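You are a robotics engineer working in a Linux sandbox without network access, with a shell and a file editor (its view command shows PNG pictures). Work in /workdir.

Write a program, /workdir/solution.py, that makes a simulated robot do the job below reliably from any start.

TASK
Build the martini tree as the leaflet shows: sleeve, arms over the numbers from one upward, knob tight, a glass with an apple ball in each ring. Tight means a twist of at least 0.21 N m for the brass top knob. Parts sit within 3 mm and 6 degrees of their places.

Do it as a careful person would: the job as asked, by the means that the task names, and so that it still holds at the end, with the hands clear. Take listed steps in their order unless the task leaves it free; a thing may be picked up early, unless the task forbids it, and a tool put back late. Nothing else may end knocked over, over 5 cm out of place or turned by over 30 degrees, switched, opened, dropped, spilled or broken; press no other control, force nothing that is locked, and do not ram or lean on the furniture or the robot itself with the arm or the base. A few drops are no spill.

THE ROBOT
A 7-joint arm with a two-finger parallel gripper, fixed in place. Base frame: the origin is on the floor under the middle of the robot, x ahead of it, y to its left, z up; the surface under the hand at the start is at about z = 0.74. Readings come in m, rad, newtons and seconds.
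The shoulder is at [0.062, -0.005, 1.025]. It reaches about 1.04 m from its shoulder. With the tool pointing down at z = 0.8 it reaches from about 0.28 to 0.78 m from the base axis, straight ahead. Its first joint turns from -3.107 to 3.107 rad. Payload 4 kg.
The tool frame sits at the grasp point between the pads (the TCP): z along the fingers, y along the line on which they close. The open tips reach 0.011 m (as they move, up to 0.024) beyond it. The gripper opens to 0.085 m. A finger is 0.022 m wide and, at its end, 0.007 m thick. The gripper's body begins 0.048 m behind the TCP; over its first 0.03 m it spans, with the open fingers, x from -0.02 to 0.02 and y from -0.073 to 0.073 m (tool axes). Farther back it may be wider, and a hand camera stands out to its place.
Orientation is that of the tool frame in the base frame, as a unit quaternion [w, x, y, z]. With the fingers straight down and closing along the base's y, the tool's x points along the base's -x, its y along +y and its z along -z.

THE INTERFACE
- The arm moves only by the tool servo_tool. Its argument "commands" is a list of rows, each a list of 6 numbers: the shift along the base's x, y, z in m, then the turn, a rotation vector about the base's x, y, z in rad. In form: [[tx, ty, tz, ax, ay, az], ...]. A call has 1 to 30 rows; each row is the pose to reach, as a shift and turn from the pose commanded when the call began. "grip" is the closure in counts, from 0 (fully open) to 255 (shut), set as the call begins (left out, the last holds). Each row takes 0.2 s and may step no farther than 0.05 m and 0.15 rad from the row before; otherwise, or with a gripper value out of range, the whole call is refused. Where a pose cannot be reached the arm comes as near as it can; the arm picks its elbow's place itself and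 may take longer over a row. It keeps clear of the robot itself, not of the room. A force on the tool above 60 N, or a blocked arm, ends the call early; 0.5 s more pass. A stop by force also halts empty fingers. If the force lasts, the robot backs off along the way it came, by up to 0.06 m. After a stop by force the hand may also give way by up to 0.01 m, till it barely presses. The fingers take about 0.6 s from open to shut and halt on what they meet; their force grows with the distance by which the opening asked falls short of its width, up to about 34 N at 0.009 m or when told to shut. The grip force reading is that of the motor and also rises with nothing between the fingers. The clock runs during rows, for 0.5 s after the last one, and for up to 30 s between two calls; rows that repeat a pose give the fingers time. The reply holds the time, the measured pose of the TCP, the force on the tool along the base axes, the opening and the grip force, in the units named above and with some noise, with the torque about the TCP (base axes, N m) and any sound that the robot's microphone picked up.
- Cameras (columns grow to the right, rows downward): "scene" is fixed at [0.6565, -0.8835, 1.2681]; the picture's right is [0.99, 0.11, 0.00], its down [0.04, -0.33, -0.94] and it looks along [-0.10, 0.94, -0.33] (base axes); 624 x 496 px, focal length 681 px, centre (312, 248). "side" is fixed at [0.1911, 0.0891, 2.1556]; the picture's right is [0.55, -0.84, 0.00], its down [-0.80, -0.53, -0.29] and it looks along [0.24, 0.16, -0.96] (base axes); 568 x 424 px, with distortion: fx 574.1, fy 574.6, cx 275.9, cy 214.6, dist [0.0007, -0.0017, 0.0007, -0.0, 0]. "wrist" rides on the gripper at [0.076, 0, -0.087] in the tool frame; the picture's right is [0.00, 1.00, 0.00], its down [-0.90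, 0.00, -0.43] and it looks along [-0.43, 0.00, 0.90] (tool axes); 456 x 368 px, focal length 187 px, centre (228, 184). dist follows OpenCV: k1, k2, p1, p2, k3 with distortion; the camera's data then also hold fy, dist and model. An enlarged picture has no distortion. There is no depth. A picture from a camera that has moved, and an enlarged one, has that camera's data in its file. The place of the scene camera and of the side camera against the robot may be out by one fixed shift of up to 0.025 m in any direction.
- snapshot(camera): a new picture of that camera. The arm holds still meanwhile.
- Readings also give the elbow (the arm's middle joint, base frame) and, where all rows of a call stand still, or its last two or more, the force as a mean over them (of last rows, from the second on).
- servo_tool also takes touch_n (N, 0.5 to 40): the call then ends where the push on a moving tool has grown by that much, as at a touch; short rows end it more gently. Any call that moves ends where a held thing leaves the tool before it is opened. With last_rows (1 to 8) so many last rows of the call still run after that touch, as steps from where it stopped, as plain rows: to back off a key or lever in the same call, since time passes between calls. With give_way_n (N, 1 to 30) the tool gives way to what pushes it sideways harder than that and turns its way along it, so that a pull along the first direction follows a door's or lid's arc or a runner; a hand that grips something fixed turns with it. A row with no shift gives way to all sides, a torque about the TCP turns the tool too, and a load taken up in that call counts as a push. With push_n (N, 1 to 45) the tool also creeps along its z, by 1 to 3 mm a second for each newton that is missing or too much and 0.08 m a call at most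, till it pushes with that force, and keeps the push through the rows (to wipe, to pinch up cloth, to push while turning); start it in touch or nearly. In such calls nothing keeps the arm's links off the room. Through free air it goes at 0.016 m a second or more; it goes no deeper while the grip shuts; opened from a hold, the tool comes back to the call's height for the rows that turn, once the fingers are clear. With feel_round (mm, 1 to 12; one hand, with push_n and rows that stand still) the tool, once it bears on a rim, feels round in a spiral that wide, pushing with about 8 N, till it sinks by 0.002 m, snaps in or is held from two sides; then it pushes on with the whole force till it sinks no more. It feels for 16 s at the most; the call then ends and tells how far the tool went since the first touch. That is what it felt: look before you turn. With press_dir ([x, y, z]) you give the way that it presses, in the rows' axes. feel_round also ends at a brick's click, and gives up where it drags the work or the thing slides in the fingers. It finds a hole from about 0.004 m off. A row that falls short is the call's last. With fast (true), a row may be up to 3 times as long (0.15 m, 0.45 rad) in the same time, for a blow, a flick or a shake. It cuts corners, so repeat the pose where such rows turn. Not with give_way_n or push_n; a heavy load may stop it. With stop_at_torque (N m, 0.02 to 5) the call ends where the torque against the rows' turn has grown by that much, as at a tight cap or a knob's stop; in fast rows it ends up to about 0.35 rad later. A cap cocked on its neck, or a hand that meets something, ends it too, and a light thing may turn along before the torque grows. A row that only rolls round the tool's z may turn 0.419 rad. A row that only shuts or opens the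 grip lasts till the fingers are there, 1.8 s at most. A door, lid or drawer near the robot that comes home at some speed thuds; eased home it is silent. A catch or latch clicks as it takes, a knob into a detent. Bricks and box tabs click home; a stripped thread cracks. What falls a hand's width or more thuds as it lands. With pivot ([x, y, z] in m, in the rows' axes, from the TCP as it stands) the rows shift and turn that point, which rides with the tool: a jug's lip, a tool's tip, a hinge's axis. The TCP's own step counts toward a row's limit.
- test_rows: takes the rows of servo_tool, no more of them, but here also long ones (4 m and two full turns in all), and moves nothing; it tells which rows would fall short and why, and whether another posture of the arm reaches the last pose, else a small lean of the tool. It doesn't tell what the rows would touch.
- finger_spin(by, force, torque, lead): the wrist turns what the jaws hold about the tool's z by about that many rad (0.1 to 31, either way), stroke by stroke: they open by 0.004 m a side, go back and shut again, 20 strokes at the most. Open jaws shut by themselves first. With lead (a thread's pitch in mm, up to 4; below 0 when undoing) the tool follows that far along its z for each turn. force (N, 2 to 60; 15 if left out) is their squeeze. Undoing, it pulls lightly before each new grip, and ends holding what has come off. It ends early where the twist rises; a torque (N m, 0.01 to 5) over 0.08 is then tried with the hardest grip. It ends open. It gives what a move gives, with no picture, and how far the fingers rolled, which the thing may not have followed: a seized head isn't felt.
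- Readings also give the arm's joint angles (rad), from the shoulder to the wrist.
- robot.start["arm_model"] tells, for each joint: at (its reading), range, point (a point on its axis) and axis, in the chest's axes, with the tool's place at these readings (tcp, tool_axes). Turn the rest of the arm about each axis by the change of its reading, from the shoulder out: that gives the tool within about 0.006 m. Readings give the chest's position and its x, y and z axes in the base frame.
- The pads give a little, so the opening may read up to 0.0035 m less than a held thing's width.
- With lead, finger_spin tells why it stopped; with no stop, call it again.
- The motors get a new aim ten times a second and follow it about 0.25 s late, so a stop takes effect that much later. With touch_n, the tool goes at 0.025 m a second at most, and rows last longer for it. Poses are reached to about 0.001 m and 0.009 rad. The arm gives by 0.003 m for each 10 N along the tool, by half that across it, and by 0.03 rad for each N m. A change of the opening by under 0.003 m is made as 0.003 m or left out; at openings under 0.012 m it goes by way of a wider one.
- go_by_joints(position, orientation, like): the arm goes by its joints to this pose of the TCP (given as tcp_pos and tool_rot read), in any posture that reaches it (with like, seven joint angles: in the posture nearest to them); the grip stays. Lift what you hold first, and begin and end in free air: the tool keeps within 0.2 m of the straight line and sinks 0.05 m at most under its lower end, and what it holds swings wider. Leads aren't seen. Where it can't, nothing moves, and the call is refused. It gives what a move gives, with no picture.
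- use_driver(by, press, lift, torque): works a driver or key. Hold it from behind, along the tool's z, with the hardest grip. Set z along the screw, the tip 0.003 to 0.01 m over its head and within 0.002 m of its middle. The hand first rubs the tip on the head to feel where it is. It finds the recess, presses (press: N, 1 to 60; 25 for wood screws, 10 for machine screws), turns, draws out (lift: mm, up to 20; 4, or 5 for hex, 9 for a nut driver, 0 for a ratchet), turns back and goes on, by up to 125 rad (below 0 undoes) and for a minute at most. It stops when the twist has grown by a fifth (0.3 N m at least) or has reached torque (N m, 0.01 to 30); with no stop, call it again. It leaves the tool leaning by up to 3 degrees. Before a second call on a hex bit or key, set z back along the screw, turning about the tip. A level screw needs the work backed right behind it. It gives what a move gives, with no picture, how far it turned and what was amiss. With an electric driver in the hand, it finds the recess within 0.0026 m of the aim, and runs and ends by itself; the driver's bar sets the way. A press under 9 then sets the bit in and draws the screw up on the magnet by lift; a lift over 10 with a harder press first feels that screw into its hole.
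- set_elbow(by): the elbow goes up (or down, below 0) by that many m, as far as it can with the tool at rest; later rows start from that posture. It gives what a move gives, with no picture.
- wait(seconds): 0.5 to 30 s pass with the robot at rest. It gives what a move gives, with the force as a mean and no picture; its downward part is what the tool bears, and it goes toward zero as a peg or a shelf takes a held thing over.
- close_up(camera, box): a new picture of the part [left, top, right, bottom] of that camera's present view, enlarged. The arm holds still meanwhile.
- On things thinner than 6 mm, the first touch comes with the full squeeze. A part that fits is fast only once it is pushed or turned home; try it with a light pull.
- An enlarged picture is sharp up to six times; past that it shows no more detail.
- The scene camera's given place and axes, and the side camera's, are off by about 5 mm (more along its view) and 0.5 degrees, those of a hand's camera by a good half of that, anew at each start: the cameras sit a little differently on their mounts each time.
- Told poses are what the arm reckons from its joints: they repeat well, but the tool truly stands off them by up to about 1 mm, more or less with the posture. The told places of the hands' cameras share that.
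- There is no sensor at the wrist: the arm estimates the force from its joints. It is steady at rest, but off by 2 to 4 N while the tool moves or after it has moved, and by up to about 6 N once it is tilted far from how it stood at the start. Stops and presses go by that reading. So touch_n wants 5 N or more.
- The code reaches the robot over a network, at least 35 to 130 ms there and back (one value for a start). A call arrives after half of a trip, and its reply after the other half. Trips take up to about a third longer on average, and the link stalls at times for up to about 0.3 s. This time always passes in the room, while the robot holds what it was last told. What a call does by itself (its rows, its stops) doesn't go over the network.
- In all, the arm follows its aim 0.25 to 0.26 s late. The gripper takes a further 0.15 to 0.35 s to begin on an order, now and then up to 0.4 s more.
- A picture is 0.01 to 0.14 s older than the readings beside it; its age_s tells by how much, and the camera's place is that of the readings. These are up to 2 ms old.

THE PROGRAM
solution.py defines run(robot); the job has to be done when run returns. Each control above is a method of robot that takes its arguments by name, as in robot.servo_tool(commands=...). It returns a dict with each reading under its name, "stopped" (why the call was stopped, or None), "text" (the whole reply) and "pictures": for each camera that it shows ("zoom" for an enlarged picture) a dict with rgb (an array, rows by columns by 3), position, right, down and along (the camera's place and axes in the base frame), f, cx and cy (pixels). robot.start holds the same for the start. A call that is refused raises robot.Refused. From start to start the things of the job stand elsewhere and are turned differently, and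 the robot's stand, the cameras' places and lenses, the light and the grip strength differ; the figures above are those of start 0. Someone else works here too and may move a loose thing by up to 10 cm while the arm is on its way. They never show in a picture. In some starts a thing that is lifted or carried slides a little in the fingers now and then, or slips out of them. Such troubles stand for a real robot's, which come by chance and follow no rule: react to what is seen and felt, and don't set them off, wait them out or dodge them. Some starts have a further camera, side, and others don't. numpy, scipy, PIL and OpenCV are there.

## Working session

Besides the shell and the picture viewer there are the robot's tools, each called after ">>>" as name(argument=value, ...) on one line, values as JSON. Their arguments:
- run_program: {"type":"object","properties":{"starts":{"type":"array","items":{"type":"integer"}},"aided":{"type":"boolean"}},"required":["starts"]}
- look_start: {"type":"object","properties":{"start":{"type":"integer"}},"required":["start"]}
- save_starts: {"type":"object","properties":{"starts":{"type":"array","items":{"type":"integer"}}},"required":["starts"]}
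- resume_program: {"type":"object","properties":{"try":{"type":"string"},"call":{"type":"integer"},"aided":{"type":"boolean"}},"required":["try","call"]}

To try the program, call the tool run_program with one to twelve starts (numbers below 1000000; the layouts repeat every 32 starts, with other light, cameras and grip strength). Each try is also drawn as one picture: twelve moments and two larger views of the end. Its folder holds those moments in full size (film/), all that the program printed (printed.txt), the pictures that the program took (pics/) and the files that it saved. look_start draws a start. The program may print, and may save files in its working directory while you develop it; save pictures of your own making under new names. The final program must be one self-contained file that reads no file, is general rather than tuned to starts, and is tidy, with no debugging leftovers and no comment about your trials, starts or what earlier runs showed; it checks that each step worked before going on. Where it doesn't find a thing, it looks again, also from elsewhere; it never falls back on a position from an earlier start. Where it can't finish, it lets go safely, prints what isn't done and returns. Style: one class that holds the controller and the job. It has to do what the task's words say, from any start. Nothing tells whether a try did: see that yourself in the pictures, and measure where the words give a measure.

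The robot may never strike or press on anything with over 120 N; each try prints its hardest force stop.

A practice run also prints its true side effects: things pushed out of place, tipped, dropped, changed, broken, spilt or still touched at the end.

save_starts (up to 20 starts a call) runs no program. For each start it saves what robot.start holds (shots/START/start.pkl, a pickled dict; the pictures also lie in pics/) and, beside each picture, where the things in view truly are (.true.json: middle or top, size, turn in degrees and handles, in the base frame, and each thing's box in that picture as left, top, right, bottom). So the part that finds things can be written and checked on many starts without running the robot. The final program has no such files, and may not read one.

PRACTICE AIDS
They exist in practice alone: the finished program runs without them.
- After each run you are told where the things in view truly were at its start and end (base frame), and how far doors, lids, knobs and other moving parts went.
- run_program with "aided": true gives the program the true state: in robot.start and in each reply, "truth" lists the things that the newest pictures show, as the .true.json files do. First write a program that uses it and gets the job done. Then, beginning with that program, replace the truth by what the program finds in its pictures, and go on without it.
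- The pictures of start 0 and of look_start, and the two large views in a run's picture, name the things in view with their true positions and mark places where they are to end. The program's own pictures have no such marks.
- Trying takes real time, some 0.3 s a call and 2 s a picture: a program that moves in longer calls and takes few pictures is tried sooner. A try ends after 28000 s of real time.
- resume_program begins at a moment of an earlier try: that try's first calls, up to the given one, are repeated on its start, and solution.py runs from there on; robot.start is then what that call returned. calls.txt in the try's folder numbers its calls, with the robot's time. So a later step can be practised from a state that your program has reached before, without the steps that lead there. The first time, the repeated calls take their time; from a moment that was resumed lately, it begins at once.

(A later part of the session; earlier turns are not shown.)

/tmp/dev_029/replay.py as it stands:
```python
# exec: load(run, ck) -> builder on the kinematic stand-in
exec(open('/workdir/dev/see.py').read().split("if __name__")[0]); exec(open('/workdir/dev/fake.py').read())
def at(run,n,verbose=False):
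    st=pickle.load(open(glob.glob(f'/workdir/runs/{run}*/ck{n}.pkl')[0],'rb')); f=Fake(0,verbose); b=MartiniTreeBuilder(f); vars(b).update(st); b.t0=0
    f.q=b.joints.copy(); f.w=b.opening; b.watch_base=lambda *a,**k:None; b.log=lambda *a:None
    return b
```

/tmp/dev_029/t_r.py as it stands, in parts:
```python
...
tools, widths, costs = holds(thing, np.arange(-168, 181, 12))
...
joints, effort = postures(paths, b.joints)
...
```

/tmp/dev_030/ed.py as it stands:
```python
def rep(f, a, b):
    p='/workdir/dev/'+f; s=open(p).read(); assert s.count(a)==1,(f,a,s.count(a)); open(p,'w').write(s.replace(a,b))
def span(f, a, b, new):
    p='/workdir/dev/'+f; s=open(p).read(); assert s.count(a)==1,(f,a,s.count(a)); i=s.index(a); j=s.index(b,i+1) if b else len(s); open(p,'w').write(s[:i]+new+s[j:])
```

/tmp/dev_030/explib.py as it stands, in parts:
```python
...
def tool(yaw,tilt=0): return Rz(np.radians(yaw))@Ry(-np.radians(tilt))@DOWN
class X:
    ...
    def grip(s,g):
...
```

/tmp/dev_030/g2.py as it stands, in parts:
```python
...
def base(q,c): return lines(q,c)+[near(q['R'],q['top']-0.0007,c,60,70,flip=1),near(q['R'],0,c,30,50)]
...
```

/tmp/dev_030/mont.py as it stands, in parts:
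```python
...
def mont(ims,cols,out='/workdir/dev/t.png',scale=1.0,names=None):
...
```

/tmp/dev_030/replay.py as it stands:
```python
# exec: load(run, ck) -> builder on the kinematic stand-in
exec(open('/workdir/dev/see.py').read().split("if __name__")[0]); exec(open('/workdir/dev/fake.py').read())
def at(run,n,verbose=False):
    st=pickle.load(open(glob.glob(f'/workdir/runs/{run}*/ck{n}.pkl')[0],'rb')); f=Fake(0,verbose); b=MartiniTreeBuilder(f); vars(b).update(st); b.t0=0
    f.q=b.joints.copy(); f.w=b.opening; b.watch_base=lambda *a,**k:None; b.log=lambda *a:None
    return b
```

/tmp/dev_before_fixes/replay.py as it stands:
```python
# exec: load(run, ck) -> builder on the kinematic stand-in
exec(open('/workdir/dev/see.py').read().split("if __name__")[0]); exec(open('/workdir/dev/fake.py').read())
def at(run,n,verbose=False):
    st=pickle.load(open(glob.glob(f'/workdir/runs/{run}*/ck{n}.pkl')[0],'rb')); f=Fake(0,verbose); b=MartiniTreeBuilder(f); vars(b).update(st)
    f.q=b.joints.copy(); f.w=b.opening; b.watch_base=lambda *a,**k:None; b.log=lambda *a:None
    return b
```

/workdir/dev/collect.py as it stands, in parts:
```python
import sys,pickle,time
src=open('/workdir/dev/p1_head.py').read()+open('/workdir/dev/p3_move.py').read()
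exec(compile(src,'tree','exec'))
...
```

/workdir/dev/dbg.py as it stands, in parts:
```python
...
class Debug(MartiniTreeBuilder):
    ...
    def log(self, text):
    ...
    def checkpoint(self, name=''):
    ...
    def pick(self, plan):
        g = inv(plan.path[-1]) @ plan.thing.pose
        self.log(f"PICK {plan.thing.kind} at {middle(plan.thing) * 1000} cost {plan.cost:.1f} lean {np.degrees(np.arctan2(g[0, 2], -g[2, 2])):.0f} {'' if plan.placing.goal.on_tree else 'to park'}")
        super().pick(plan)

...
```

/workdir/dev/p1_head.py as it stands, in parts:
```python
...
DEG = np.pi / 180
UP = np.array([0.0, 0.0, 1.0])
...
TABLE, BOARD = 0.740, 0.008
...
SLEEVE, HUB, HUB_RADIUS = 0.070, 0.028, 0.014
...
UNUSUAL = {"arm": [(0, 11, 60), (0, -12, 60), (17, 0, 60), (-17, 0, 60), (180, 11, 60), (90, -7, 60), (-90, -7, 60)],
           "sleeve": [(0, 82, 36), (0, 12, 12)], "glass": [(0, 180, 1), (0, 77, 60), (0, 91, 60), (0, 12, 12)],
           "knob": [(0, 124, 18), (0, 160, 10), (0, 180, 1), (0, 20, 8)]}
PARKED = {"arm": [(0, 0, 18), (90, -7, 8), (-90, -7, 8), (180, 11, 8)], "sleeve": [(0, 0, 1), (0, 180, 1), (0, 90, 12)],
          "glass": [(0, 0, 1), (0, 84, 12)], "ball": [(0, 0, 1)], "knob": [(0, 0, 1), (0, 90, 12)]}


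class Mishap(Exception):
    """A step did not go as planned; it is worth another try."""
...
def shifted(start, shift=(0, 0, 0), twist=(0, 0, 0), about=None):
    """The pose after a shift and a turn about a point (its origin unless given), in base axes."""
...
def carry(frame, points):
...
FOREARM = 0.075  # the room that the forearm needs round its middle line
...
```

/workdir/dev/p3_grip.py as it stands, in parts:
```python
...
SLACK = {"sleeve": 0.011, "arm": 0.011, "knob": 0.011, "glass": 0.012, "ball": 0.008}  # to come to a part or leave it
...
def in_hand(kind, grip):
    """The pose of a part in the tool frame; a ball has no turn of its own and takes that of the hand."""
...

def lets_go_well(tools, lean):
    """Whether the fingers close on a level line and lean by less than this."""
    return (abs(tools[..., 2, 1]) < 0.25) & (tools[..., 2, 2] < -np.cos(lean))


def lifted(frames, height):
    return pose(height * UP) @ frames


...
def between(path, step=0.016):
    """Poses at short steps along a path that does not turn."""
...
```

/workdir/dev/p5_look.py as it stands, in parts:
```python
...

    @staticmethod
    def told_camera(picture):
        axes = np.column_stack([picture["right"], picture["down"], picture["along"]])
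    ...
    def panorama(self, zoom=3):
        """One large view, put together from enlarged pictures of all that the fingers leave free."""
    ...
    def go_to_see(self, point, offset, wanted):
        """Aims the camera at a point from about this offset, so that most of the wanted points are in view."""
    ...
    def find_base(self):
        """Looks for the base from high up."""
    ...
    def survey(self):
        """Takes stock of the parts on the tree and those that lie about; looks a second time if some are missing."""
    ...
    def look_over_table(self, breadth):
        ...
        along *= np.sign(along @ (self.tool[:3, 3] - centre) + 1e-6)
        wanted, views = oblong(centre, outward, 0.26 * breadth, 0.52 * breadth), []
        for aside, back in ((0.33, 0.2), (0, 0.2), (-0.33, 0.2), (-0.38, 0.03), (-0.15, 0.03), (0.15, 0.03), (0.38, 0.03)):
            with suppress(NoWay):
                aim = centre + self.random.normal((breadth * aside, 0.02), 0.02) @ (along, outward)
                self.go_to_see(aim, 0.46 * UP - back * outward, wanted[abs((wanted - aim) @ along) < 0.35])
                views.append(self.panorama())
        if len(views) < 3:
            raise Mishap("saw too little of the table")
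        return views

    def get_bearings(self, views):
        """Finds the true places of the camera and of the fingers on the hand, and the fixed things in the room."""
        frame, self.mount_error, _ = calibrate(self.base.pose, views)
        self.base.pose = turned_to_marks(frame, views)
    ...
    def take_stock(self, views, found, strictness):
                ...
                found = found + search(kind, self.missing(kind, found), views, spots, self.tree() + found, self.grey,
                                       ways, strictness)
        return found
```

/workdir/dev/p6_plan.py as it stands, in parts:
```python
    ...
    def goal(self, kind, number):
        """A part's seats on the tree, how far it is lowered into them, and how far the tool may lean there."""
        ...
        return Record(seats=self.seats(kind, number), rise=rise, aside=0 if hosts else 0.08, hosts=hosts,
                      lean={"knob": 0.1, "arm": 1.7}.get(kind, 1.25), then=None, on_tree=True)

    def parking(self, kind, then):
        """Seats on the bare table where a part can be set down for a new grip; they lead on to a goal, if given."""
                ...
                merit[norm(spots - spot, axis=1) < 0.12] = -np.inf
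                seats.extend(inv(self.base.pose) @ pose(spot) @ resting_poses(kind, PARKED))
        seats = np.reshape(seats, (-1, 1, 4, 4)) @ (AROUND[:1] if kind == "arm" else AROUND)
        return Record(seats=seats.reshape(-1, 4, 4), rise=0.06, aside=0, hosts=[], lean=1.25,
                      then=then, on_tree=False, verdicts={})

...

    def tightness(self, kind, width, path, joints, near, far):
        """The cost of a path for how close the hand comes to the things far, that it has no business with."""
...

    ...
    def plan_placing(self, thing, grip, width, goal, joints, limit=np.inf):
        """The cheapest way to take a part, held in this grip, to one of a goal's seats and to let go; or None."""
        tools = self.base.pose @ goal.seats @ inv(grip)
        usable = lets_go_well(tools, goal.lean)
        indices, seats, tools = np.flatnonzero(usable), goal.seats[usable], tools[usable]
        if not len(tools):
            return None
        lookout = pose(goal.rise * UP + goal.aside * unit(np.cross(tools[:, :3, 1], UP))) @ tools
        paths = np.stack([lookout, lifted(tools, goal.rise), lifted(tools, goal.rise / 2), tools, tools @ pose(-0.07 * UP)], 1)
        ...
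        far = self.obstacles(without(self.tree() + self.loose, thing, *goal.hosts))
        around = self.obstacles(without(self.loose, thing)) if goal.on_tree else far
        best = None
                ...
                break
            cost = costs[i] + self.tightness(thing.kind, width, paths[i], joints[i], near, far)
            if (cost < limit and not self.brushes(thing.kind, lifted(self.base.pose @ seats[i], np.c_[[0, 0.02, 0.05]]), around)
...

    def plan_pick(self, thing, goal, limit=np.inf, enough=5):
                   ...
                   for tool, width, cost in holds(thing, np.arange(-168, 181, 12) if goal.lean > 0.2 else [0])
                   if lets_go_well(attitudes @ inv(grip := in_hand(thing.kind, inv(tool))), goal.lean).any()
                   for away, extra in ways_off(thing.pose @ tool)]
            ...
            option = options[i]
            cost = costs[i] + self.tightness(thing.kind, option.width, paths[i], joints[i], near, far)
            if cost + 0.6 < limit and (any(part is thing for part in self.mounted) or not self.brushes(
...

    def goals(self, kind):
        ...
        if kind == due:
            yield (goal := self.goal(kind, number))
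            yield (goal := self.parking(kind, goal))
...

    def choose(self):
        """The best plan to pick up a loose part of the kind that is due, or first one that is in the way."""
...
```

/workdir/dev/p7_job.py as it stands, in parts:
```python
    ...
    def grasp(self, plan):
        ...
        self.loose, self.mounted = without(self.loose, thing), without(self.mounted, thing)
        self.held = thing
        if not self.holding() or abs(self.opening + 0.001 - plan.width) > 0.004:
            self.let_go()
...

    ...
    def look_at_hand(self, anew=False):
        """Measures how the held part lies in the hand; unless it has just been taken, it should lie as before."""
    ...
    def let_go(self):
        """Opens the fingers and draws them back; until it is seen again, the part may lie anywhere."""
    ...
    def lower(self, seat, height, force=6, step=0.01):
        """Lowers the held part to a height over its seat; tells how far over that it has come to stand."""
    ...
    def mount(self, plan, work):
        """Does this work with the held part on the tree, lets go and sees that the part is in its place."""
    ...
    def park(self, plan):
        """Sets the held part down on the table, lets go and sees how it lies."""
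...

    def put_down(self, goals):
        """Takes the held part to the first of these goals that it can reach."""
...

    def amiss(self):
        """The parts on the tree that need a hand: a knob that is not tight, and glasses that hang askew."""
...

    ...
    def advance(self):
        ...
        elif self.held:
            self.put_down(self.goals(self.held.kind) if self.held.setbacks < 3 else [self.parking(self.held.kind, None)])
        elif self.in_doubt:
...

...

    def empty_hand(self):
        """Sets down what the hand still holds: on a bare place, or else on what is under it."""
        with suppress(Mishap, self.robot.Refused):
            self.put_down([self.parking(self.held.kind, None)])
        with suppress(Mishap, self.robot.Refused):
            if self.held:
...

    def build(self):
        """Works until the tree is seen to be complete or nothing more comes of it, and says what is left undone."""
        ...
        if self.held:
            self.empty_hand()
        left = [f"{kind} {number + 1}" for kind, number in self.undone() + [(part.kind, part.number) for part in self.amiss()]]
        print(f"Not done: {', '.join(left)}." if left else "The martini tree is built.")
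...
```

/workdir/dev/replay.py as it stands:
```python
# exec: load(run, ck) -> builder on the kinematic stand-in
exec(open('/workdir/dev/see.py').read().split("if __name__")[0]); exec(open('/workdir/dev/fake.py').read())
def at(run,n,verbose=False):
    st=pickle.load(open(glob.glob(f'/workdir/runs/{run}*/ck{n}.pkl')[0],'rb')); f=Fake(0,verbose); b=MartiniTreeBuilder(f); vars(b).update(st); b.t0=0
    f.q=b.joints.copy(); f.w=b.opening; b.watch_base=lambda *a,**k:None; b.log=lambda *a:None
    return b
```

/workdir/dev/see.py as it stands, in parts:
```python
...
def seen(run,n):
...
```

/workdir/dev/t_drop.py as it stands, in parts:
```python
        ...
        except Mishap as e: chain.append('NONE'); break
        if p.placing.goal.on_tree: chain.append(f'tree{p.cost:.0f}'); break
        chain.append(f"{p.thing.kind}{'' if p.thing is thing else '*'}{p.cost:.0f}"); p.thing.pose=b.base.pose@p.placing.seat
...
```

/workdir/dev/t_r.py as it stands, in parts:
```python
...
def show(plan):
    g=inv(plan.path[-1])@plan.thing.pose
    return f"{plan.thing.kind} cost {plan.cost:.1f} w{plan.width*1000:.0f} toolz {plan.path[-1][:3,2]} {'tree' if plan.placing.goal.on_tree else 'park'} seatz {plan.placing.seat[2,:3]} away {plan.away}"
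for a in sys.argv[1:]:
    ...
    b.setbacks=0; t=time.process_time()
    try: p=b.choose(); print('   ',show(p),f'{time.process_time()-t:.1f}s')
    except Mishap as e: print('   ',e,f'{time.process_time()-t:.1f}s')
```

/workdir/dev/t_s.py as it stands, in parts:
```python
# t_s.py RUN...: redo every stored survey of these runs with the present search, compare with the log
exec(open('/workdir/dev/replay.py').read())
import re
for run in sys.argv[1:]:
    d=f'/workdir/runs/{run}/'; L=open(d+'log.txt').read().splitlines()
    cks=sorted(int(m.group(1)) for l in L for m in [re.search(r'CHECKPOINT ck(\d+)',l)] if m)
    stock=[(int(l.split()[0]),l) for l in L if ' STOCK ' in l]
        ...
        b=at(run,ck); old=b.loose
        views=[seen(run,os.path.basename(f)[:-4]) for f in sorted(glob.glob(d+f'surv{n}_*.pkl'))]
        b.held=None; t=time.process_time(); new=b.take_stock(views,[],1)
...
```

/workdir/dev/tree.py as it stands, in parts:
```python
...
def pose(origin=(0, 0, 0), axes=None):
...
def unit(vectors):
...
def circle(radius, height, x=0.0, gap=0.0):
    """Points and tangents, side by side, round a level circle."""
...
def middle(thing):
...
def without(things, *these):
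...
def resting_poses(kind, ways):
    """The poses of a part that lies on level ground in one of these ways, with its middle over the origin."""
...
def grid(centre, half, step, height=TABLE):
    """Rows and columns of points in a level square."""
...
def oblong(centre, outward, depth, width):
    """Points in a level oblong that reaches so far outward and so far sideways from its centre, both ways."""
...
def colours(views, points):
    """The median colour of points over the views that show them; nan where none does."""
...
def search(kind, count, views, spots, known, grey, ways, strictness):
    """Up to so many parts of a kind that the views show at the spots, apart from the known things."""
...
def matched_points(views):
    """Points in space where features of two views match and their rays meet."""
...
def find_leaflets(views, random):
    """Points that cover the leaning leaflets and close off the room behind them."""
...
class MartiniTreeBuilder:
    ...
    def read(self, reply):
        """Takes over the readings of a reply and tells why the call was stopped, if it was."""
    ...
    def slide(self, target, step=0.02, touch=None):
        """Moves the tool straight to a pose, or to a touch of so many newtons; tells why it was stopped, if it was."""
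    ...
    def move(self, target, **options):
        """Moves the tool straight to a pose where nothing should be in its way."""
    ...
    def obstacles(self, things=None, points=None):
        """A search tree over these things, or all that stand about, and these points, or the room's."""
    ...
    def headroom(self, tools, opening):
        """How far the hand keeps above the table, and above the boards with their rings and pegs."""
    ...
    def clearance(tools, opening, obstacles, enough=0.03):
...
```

```bash
cd /workdir && export OMP_NUM_THREADS=1 && cat > /tmp/e5.py <<'EOF'
exec(open('/workdir/dev/ed.py').read())
rep('p3_grip.py', '''def lets_go_well(tools, lean):
    """Whether the fingers close on a level line and lean by less than this."""
    return (abs(tools[..., 2, 1]) < 0.25) & (tools[..., 2, 2] < -np.cos(lean))''',
'''def lets_go_well(tools, goal):
    """Whether the fingers close on a line that is level enough for a goal, and lean by no more than it allows."""
    return (abs(tools[..., 2, 1]) < goal.skew) & (tools[..., 2, 2] < -np.cos(goal.lean))''')
rep('p6_plan.py', "usable = lets_go_well(tools, goal.lean)", "usable = lets_go_well(tools, goal)")
rep('p6_plan.py', "inv(tool))), goal.lean).any()", "inv(tool))), goal).any()")
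rep('p6_plan.py', '.get(kind, 1.25), then=None, on_tree=True)', '.get(kind, 1.25), skew=0.25, then=None, on_tree=True)')
rep('p6_plan.py', "lean=1.25,\n                      then=then,", 'lean=1.25,\n                      skew=0.66 if kind == "arm" else 0.25, then=then,')
EOF
python /tmp/e5.py; timeout 550 python dev/t_r.py 031_start13:372 031_start13:346 031_start13:594
```

```text
031_start13 372 ('arm', 4) [('arm', array([0.7 , 0.01, 0.75]), array([-0.2 ,  0.  , -0.98]))] base [0.36 0.42 0.74]
    arm cost 4.0 w28 toolz [ 0. -0. -1.] park seatz [-0.19 -0.   -0.98] away [-0. -0.  1.] 166.4s
031_start13 346 ('arm', 4) [('arm', array([0.18, 0.57, 0.76]), array([-0.21,  0.  , -0.98]))] base [0.36 0.42 0.74]
    arm cost 5.3 w28 toolz [-0.  0. -1.] park seatz [-0.19 -0.   -0.98] away [-0. -0.  1.] 173.4s
031_start13 594 ('arm', 4) [('arm', array([ 0.62, -0.1 ,  0.75]), array([-0.2 , -0.  , -0.98]))] base [0.36 0.42 0.74]
    arm cost 4.0 w28 toolz [-0. -0. -1.] park seatz [-0.19  0.   -0.98] away [-0.  0.  1.] 151.9s
```

```bash
cd /workdir && export OMP_NUM_THREADS=1 && cat > dev/t_a.py <<'EOF'
exec(open('/workdir/dev/replay.py').read())
b=at('031_start13',372); b.setbacks=0; th=[t for t in b.loose if t.kind=='arm'][0]
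tree=b.goal('arm',4); P=b.parking('arm',None)
def sub(g,mask): h=Record(**vars(g)); h.seats=g.seats[mask]; return h
z=P.seats[:,2,:3]; kinds={'up':z[:,2]>0.9,'down':z[:,2]<-0.9,'side+':z[:,1]>0.9,'side-':z[:,1]<-0.9}
def show(p): return '-' if p is None else f"{p.cost:.1f} tz{p.path[-1][:3,2].round(1)}->{p.placing.path[3][:3,2].round(1)} c{(inv(p.thing.pose)@p.path[-1])[:3,1].round(2)}"
for name,m in kinds.items():
    t=time.process_time(); print('down ->',name,show(b.plan_pick(th,sub(P,m))),f'{time.process_time()-t:.1f}s')
b.loose=without(b.loose,th)
for name in ('side+','side-'):
  for s in P.seats[kinds[name]][8:24:2]:
    x=Record(kind='arm',pose=b.base.pose@s); t=time.process_time()
    print(name,middle(x).round(2),'-> tree',show(b.plan_pick(x,tree,enough=1)),'| -> up',show(b.plan_pick(x,sub(P,kinds['up']),enough=1)),f'{time.process_time()-t:.1f}s')
EOF
timeout 550 python dev/t_a.py
```

```text
down -> up - 0.0s
down -> down 4.0 tz[ 0. -0. -1.]->[ 0. -0. -1.] c[0. 1. 0.] 0.4s
down -> side+ - 0.3s
down -> side- - 0.1s
side+ [-0.06  0.61  0.76] -> tree 4.5 tz[ 0.   0.8 -0.6]->[-0.5  0.3 -0.8] c[-0.99  0.12 -0.  ] | -> up 2.8 tz[ 0.   0.8 -0.6]->[-0.5  0.4 -0.8] c[-0.99  0.12 -0.  ] 0.2s
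side+ [-0.06  0.61  0.76] -> tree 4.5 tz[-0.8 -0.  -0.6]->[-0.5  0.3 -0.8] c[ 0.99 -0.12 -0.  ] | -> up 3.1 tz[-0.8 -0.  -0.6]->[-0.3 -0.5 -0.8] c[ 0.99 -0.12 -0.  ] 0.2s
side+ [-0.06  0.61  0.76] -> tree - | -> up - 0.2s
side+ [-0.06  0.61  0.76] -> tree 9.5 tz[ 0.1  0.3 -1. ]->[-0.7  0.7 -0.1] c[-0.93  0.37 -0.  ] | -> up - 0.2s
side+ [0.03 0.7  0.76] -> tree 4.2 tz[ 0.   0.8 -0.6]->[-0.5  0.3 -0.8] c[-0.99  0.12 -0.  ] | -> up 2.5 tz[ 0.   0.8 -0.6]->[-0.5  0.4 -0.8] c[-0.99  0.12 -0.  ] 0.2s
side+ [0.03 0.7  0.76] -> tree 5.7 tz[-0.3 -0.  -1. ]->[-0.9  0.4 -0.3] c[ 0.99 -0.12 -0.  ] | -> up 3.3 tz[-0.8 -0.  -0.6]->[-0.6 -0.  -0.8] c[ 0.99 -0.12 -0.  ] 0.2s
side+ [0.03 0.7  0.76] -> tree - | -> up - 0.2s
side+ [0.03 0.7  0.76] -> tree 7.2 tz[ 0.1  0.3 -1. ]->[-0.7  0.7 -0.1] c[ 0.93 -0.37  0.  ] | -> up - 0.2s
side- [-0.06  0.61  0.76] -> tree 10.9 tz[-0.3 -0.1 -1. ]->[ 1.   0.  -0.1] c[ 0.93  0.37 -0.  ] | -> up - 0.2s
side- [-0.06  0.61  0.76] -> tree 7.8 tz[ 0.1  0.  -1. ]->[ 1.  -0.2 -0.1] c[-0.99 -0.12  0.  ] | -> up - 0.2s
side- [-0.06  0.61  0.76] -> tree 4.6 tz[ 0.   0.8 -0.6]->[ 0.6 -0.1 -0.8] c[ 0.99  0.12 -0.  ] | -> up 3.2 tz[ 0.   0.8 -0.6]->[ 0.3 -0.5 -0.8] c[ 0.99  0.12 -0.  ] 0.2s
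side- [-0.06  0.61  0.76] -> tree 4.3 tz[-0.8  0.  -0.6]->[ 0.6 -0.1 -0.8] c[-0.99 -0.12  0.  ] | -> up 3.1 tz[-0.8  0.  -0.6]->[-0.6  0.  -0.8] c[-0.99 -0.12  0.  ] 0.2s
side- [0.03 0.7  0.76] -> tree - | -> up - 0.2s
side- [0.03 0.7  0.76] -> tree 7.6 tz[ 0.1  0.  -1. ]->[ 1.  -0.2 -0.1] c[-0.99 -0.12  0.  ] | -> up - 0.2s
side- [0.03 0.7  0.76] -> tree 4.7 tz[-0.   0.3 -1. ]->[ 0.9 -0.2 -0.3] c[-0.99 -0.12  0.  ] | -> up 3.6 tz[ 0.   0.9 -0.4]->[-0.4  0.2 -0.9] c[-0.99 -0.12  0.  ] 0.2s
side- [0.03 0.7  0.76] -> tree 10.0 tz[-0.1  0.3 -1. ]->[ 1.   0.  -0.1] c[ 0.93  0.37 -0.  ] | -> up - 0.1s
```

```bash
cd /workdir && export OMP_NUM_THREADS=1 && cat > /tmp/e6.py <<'EOF'
exec(open('/workdir/dev/ed.py').read())
span('p3_grip.py', 'def lets_go_well(', 'def lifted(',
'''def suits(goal, seats, grip):
    """For each seat, whether a grip has the fingers close on a level line there and lean no more than the goal allows."""
    tools = seats @ inv(grip)
    from_below = grip[2, 2] > -0.1
    return (abs(tools[:, 2, 1]) < 0.25) & (tools[:, 2, 2] < -np.cos(goal.lean)) & (from_below or goal.ways is not ON_ITS_RING)


''')
rep('p1_head.py', '''"knob": [(0, 0, 1), (0, 90, 12)]}
''', '''"knob": [(0, 0, 1), (0, 90, 12)]}
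ON_ITS_RING = {"arm": [(0, 55, 18)]}  # how an arm that lay upside down is held against the table to turn it over
''')
rep('p6_plan.py', '''        tools = self.base.pose @ goal.seats @ inv(grip)
        usable = lets_go_well(tools, goal)
        indices, seats, tools = np.flatnonzero(usable), goal.seats[usable], tools[usable]
        if not len(tools):
            return None
''', '''        indices = np.flatnonzero(suits(goal, goal.seats, grip))
        if not len(indices):
            return None
        seats = goal.seats[indices]
        tools = self.base.pose @ seats @ inv(grip)
''')
rep('p6_plan.py', 'if lets_go_well(attitudes @ inv(grip := in_hand(thing.kind, inv(tool))), goal).any()', 'if suits(goal, attitudes, grip := in_hand(thing.kind, inv(tool))).any()')
rep('p6_plan.py', 'skew=0.25, then=None, on_tree=True)', 'ways=None, then=None)')
rep('p6_plan.py', '''lean=1.25,
                      skew=0.66 if kind == "arm" else 0.25, then=then, on_tree=False, verdicts={})''', '''lean=1.25,
                      ways=ways, then=then, verdicts={})''')
rep('p6_plan.py', 'def parking(self, kind, then):', 'def parking(self, kind, then=None, ways=PARKED):')
rep('p6_plan.py', 'resting_poses(kind, PARKED))', 'resting_poses(kind, ways))')
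rep('p6_plan.py', 'around = self.obstacles(without(self.loose, thing)) if goal.on_tree else far', 'around = far if goal.ways else self.obstacles(without(self.loose, thing))')
span('p6_plan.py', '            yield (goal := self.goal(kind, number))', '    def choose(',
'''            seat = self.goal(kind, number)
            halfway = self.parking(kind, seat)
            goals = [seat, halfway, self.parking(kind, halfway)]
            if kind == "arm":
                turning = self.parking(kind, None, ON_ITS_RING)
                goals = [seat, turning, halfway, self.parking(kind, turning)]
            yield from goals
            self.setbacks += 1
        yield self.parking(kind)

''')
# leeway for the part in the hand
span('p6_plan.py', '    def tightness(', '    @staticmethod\n    def brushes',
'''    def tightness(self, thing, width, path, joints, near, far):
        """The cost of a path for how close the hand comes to the things far, that it has no business with."""
        opening = width + SLACK[thing.kind]
        spare = 0.0015 * (thing is not self.held)  # for a grip that turns out otherwise than planned
        if self.headroom(path, width) < 0.0005 + spare or self.elbow_room(joints, far) < FOREARM:
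            return np.inf
        tools = between(path)
        tools = tools[np.argsort(tools[:, 2, 3])]
        room = self.clearance(tools, opening, far, 0.02)
        if room < 0.0015 + spare or self.clearance(tools, opening, near, 0.004) < 0.001 + spare:
            return np.inf
        return 4 * (1 - room / 0.02) ** 2

''')
rep('p6_plan.py', 'self.tightness(thing.kind, width,', 'self.tightness(thing, width,')
rep('p6_plan.py', 'self.tightness(thing.kind, option.width,', 'self.tightness(thing, option.width,')
# handling
rep('p7_job.py', '''        self.held = thing
''', '''        self.held, thing.source = thing, Record(above=plan.path[0], joints=plan.joints[0], tool=self.tool)
''')
span('p7_job.py', '    def put_down(', '    def amiss(',
'''    def turn_over(self, plan):
        """Stands an arm that is held from below on its ring, and turns the fingers on its hub until they hold from above."""
        self.look_at_hand()
        self.lower(plan.seat, -0.002)
        arm = self.tool @ self.held.grip
        pinch = carry(arm, HUB / 2 * UP)
        twist = self.tool[:3, 1] * np.sign(self.held.grip[1, 1]) * (np.arccos(-self.held.grip[2, 2]) - 15 * DEG)
        for _ in range(5):
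            self.move(shifted(self.tool, twist=twist / 5, about=pinch))
            self.held.grip = inv(self.tool) @ arm
        self.way_out = lifted(self.tool, 0.05)
        self.move(self.way_out)
        self.look_at_hand(anew=True)

    def put_back(self):
        """Sets the held part down where it was taken, or, if there is no way there, on what is under it."""
        source = self.held.source
        try:
            self.travel(source.above, source.joints)
            self.slide(lifted(source.tool, -0.002), touch=6)
        except NoWay:
            self.slide(lifted(self.tool, TABLE - self.tool[2, 3]), touch=6)
        self.let_go()

    def put_down(self):
        """Takes the held part to the tree, or else to the table; after some setbacks with it, it is set down anyhow."""
        thing, in_doubt = self.held, self.in_doubt
        goals = self.goals(thing.kind) if thing.setbacks < 3 else [self.parking(thing.kind)] * (thing.setbacks < 6)
        plans = (self.plan_placing(thing, thing.grip, thing.width, goal, self.joints) for goal in goals)
        plan = next(filter(None, plans), None)
        if plan is None:
            self.put_back()
            raise Mishap(f"found no place for the {thing.kind}")
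        self.travel(plan.path[0], plan.joints[0])
        self.way_out = self.tool
        if plan.goal.ways is PARKED:
            self.park(plan)
        elif plan.goal.ways is ON_ITS_RING:
            self.turn_over(plan)
        else:
            self.look_at_hand()
            self.mount(plan, {"knob": self.screw_on, "glass": self.hang, "ball": self.fill}.get(thing.kind, self.stack))
        self.in_doubt = in_doubt

''')
rep('p7_job.py', 'self.put_down(self.goals(self.held.kind) if self.held.setbacks < 3 else [self.parking(self.held.kind, None)])', 'self.put_down()')
span('p7_job.py', '    def empty_hand(', '    def build(', '')
rep('p7_job.py', '''            self.empty_hand()
''', '''            with suppress(Mishap, self.robot.Refused):
                self.put_back()
''')
rep('dbg.py', "{'' if plan.placing.goal.on_tree else 'to park'}", "{'' if not plan.placing.goal.ways else 'to park' if plan.placing.goal.ways is PARKED else 'to turn'}")
# survey: an arm may be upside down
rep('p5_look.py', '''                                       ways, strictness)
        return found
''', '''                                       ways, strictness)
        for arm in [thing for thing in found if thing.kind == "arm" and thing.score < 0.8]:  # it may be upside down
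            near = spots[norm(spots - middle(arm), axis=1) < 0.03]
            rivals = search("arm", 1, views, near, self.tree() + without(found, arm), self.grey, UNUSUAL, strictness)
            found = without(found, arm) + [max([arm] + rivals, key=lambda thing: thing.score)]
        return found
''')
for f in ('t_r.py','t_drop.py'):
    p='/workdir/dev/'+f; s=open(p).read()
    s=s.replace("'tree' if plan.placing.goal.on_tree else 'park'","'tree' if not plan.placing.goal.ways else 'park' if plan.placing.goal.ways is PARKED else 'turn'").replace("if p.placing.goal.on_tree: chain.append(f'tree{p.cost:.0f}'); break","if p.placing.goal.ways is not PARKED: chain.append(f'tree{p.cost:.0f}'+'(turn)'*bool(p.placing.goal.ways)); break")
    open(p,'w').write(s)
EOF
python /tmp/e6.py; grep -n "on_tree" dev/p*.py dev/dbg.py | grep -v part_on_tree; timeout 550 python dev/t_r.py 031_start13:372 031_start13:346 031_start13:594; python dev/t_s.py 031_start13 2>&1 | cut -c1-250
```

```text
031_start13 372 ('arm', 4) [('arm', array([0.7 , 0.01, 0.75]), array([-0.2 ,  0.  , -0.98]))] base [0.36 0.42 0.74]
    arm cost 11.4 w28 toolz [ 0.67 -0.35 -0.66] turn seatz [-0.82 -0.    0.57] away [-0.03 -0.05  1.  ] 0.2s
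031_start13 346 ('arm', 4) [('arm', array([0.18, 0.57, 0.76]), array([-0.21,  0.  , -0.98]))] base [0.36 0.42 0.74]
    arm cost 5.3 w28 toolz [-0.  0. -1.] park seatz [-0.19 -0.   -0.98] away [-0. -0.  1.] 8.2s
031_start13 594 ('arm', 4) [('arm', array([ 0.62, -0.1 ,  0.75]), array([-0.2 , -0.  , -0.98]))] base [0.36 0.42 0.74]
    arm cost 9.9 w28 toolz [-0.35 -0.67 -0.66] turn seatz [-0.82 -0.    0.57] away [-0.05  0.03  1.  ] 0.2s
031_start13 88 32s same 17 min {'arm': 0.89, 'sleeve': 0.94, 'glass': 0.62, 'ball': 0.7, 'knob': 0.89} | extra  | lost 
031_start13 346 64s same 12 min {'arm': 0.83, 'glass': 0.62, 'ball': 0.62, 'knob': 0.84} | extra  | lost 
031_start13 464 29s same 9 min {'glass': 0.58, 'ball': 0.72, 'knob': 0.85} | extra glass0.55[683. 724. 765.] ball0.55[606. 597. 749.] arm0.83[702.  -7. 753.] | lost arm0.70[705.  -9. 748.] glass0.58[779. 273. 790.] ball0.60[489.  71. 759.]
031_start13 550 67s same 12 min {'arm': 0.82, 'glass': 0.61, 'ball': 0.6, 'knob': 0.86} | extra  | lost 
```

```bash
cd /workdir && export OMP_NUM_THREADS=1 && cat > dev/t_map.py <<'EOF'
# t_map.py RUN... : top view (ortho colours) with fixtures, table outline, loose things of the first survey
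exec(open('/workdir/dev/replay.py').read())
import re
ims=[]
for run in sys.argv[1:]:
    d=f'/workdir/runs/{run}/'; L=open(d+'log.txt').read().splitlines()
    n=next(int(l.split()[0]) for l in L if ' STOCK ' in l); ck=min(c for l in L for m in [re.search(r'CHECKPOINT ck(\d+)',l)] if m for c in [int(m.group(1))] if c>=n)
    b=at(run,ck); views=[seen(run,os.path.basename(f)[:-4]) for f in sorted(glob.glob(d+f'surv{n}_*.pkl'))]
    c=b.base.pose[:3,3]; st=0.0032; P=grid(c,0.72,st); im=np.nan_to_num(colours(views,P)).clip(0,255).astype(np.uint8)[...,::-1].copy()
    px=lambda p:((p[...,:2]-P[0,0,:2])/st).astype(int)
    for u in px(b.fixtures[b.fixtures[:,2]<TABLE+0.2][::3]): cv2.circle(im,tuple(u),0,(0,0,255),-1)
    for t in b.loose: cv2.circle(im,tuple(px(middle(t))),4,(255,0,0),1)
    im=im[::-1].copy(); cv2.putText(im,run,(4,16),0,0.5,(0,255,0),1); ims.append(im)
mont(ims,4)
EOF
python dev/t_map.py 031_start13 030_start13 031_start1 031_start2 031_start23 031_start28 031_start29 031_start31
```

```text
(no output)
```

View /workdir/dev/t.png

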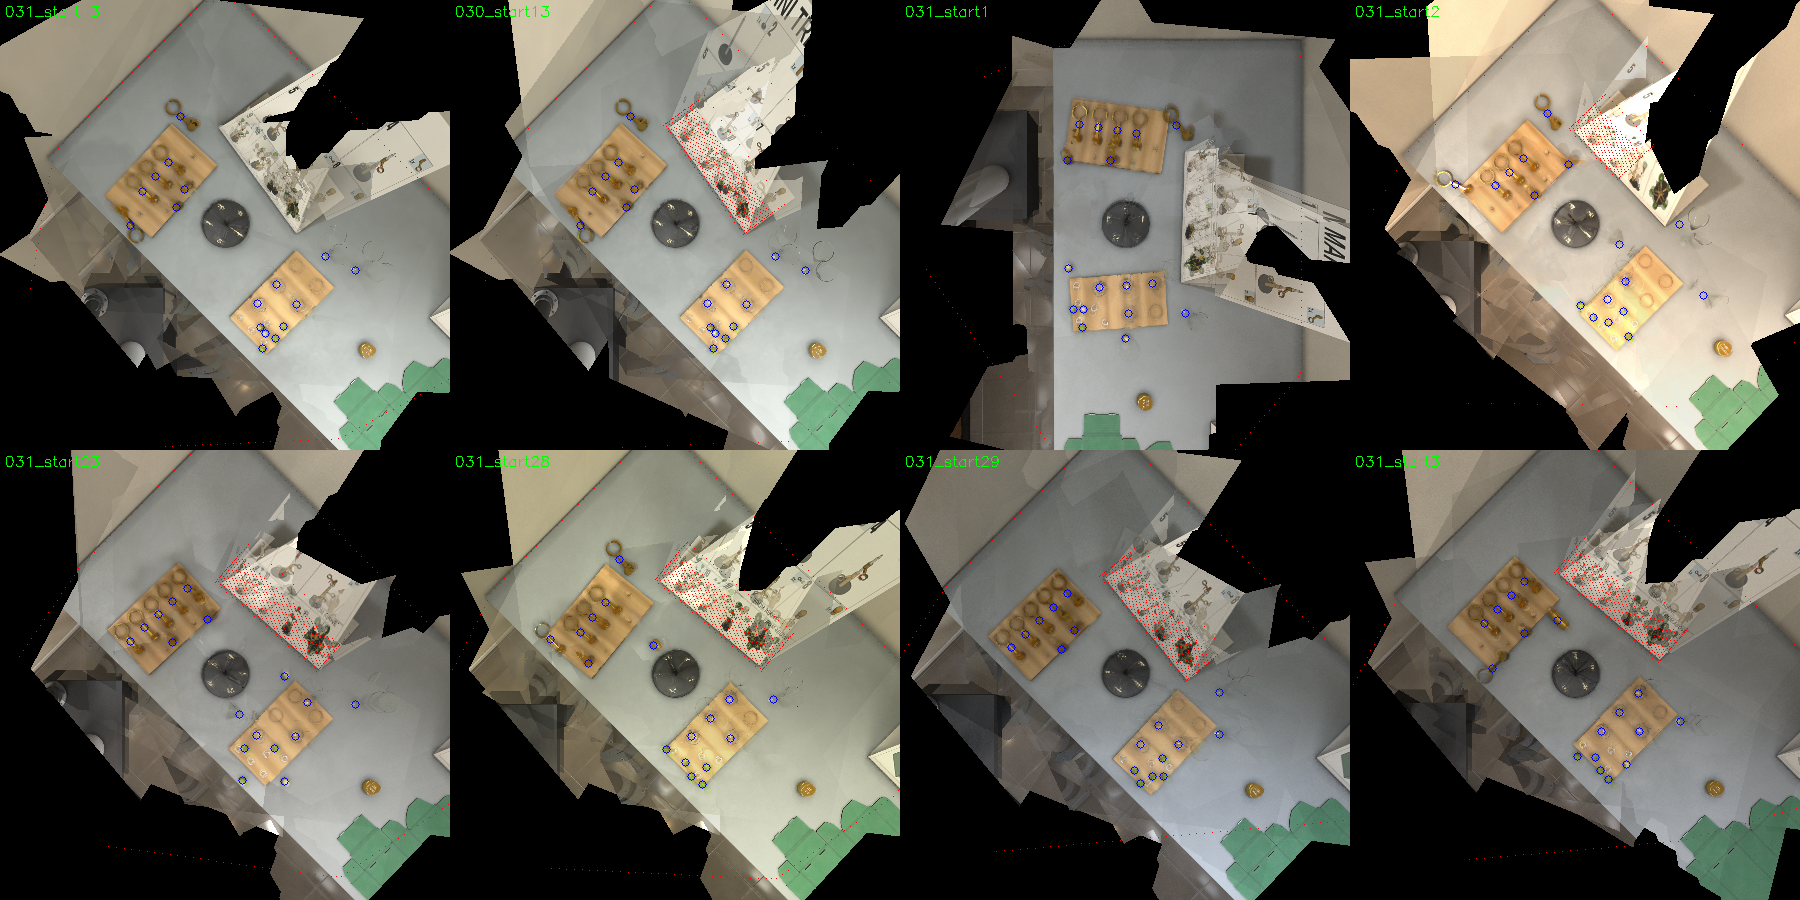

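```bash
cd /workdir && export OMP_NUM_THREADS=1; cat > dev/t_l.py <<'EOF'
exec(open('/workdir/dev/replay.py').read())
import re
def first(run):
    d=f'/workdir/runs/{run}/'; L=open(d+'log.txt').read().splitlines()
    n=next(int(l.split()[0]) for l in L if ' STOCK ' in l); ck=min(c for l in L for m in [re.search(r'CHECKPOINT ck(\d+)',l)] if m for c in [int(m.group(1))] if c>=n)
    return at(run,ck),[seen(run,os.path.basename(f)[:-4]) for f in sorted(glob.glob(d+f'surv{n}_*.pkl'))]
RUNS=[os.path.basename(d) for p in ('029','030','031') for d in sorted(glob.glob(f'/workdir/runs/{p}_start*')) if os.path.exists(d+'/log.txt')]
if __name__=='__main__':
  for run in RUNS:
    b,views=first(run); t=time.process_time(); p=matched_points(views); p=p[(p[:,2]>TABLE+.02)&(p[:,2]<TABLE+.4)]
    cov=find_leaflets(views,np.random.default_rng(0)); s=''
    for c in cov:
        low=c[(c[:,2]<TABLE+0.005)]; m=c.mean(0); u=np.linalg.svd(c[:600]-c[:600].mean(0),full_matrices=False)[2][2]; side=unit(np.cross(u,UP))
        s+=f' | at{(m-b.base.pose[:3,3])[:2].round(2)} w{np.ptp(c@side):.2f} nz{abs(u[2]):.2f} top{c[:,2].max()-TABLE:.2f}'
    print(run,len(views),len(p),'had',int((b.fixtures[:,2]<TABLE+0.012).sum()),len(b.fixtures),s,f'{time.process_time()-t:.0f}s',flush=True)
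EOF
timeout 570 python dev/t_l.py
```

```text
029_start10 7 120 had 169 4901  4s
029_start16 7 269 had 165 4785  4s
029_start2 7 168 had 359 6816  | at[0.12 0.29] w0.22 nz0.50 top0.28 4s
029_start21 7 737 had 436 8346  | at[ 0.23 -0.05] w0.46 nz0.50 top0.28 5s
029_start30 7 399 had 418 7873  | at[ 0.23 -0.06] w0.44 nz0.50 top0.28 5s
029_start4 7 376 had 168 4872  5s
029_start7 7 250 had 438 8404  | at[0.27 0.15] w0.44 nz0.49 top0.28 5s
029_start8 7 630 had 473 9304  | at[0.16 0.23] w0.45 nz0.50 top0.28 5s
030_start11 7 187 had 190 5510  4s
030_start13 7 356 had 431 8267  | at[0.17 0.2 ] w0.44 nz0.50 top0.28 5s
030_start15 7 244 had 415 7754  | at[0.18 0.19] w0.45 nz0.50 top0.28 5s
030_start16 7 262 had 164 4756  4s
030_start18 7 137 had 163 4727  5s
030_start19 7 318 had 438 8453  | at[0.19 0.23] w0.44 nz0.50 top0.28 4s
030_start22 7 239 had 167 4843  4s
030_start4 7 332 had 168 4872  5s
030_start7 7 251 had 442 8520  | at[0.27 0.15] w0.46 nz0.50 top0.28 5s
031_start1 7 468 had 167 4843  5s
031_start11 7 148 had 190 5510  4s
031_start13 7 206 had 173 5017  4s
031_start18 7 140 had 165 4785  5s
031_start2 7 162 had 357 6758  | at[0.12 0.29] w0.22 nz0.50 top0.28 4s
031_start23 7 387 had 429 8209  | at[0.19 0.22] w0.44 nz0.51 top0.28 5s
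031_start26 7 308 had 442 8537  | at[0.15 0.24] w0.45 nz0.50 top0.28 5s
031_start28 7 209 had 443 8566  | at[0.16 0.23] w0.45 nz0.50 top0.28 4s
031_start29 7 420 had 430 8238  | at[0.13 0.2 ] w0.47 nz0.50 top0.28 5s
031_start31 7 282 had 435 8366  | at[0.15 0.26] w0.43 nz0.50 top0.28 5s
```

```bash
cd /workdir && export OMP_NUM_THREADS=1 && cat > dev/t_a.py <<'EOF'
exec(open('/workdir/dev/t_l.py').read().split("if __name__=='__main__':\n  for")[0])
ims=[]
for run in ('031_start13','031_start1'):
    b,views=first(run)
    ims+=[cv2.resize(bgr(v),None,fx=0.33,fy=0.33,interpolation=cv2.INTER_AREA) for v in views]+[np.zeros((242,451,3),np.uint8)]*(8-len(views))
mont(ims,4)
EOF
python dev/t_a.py
```

```text
(no output)
```

View /workdir/dev/t.png

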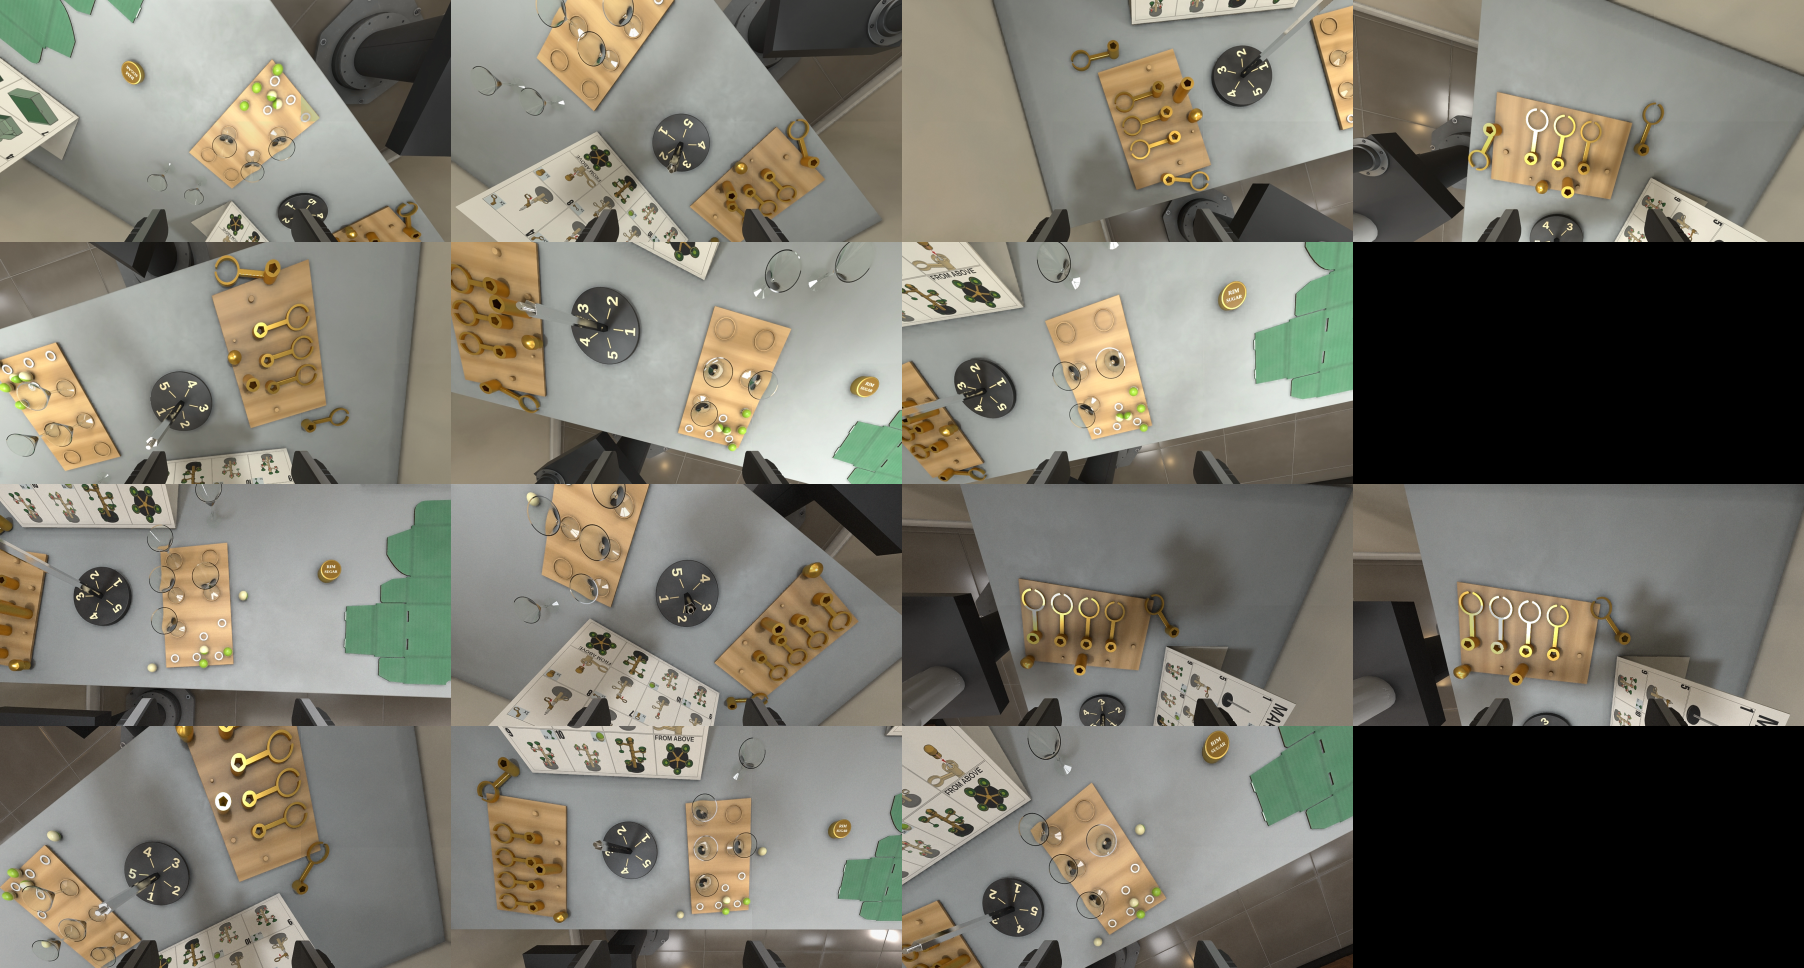

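```bash
cd /workdir && export OMP_NUM_THREADS=1 && cat > /tmp/e7.py <<'EOF'
exec(open('/workdir/dev/ed.py').read())
span('p5_look.py', '        wanted, views = oblong(centre, outward, 0.26', '        if len(views) < 3:',
'''        wanted, views = oblong(centre, outward, 0.26 * breadth, 0.52 * breadth), []
        for aside, back in ((0.33, 0.2), (0, 0.2), (-0.33, 0.2), (-0.38, 0.03), (-0.15, 0.03), (0.15, 0.03), (0.38, 0.03)):
            with suppress(NoWay):
                aim = centre + self.random.normal((breadth * aside, 0.02), 0.02) @ (along, outward)
                self.go_to_see(aim, 0.46 * UP - back * outward, wanted[abs((wanted - aim) @ along) < 0.35])
                views.append(self.panorama())
        for aside in (0.13, 0, -0.13) if self.table is None else ():  # for what stands at the back
            with suppress(NoWay):
                aim = centre + 0.28 * outward + 0.1 * UP
                wanted = np.vstack([oblong(aim + height * UP, outward, 0.06, 0.35) for height in (-0.1, 0.18)])
                self.go_to_see(aim, 0.38 * UP - 0.42 * outward + aside * along, wanted)
                views.append(self.panorama(2))
''')
EOF
python /tmp/e7.py; cat > /tmp/c_survey.py <<'EOF'
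b.checkpoint(); b.find_base(); b.survey(); b.checkpoint('STEP')
EOF
python dev/make.py code=/tmp/c_survey.py
```

```text
(no output)
```

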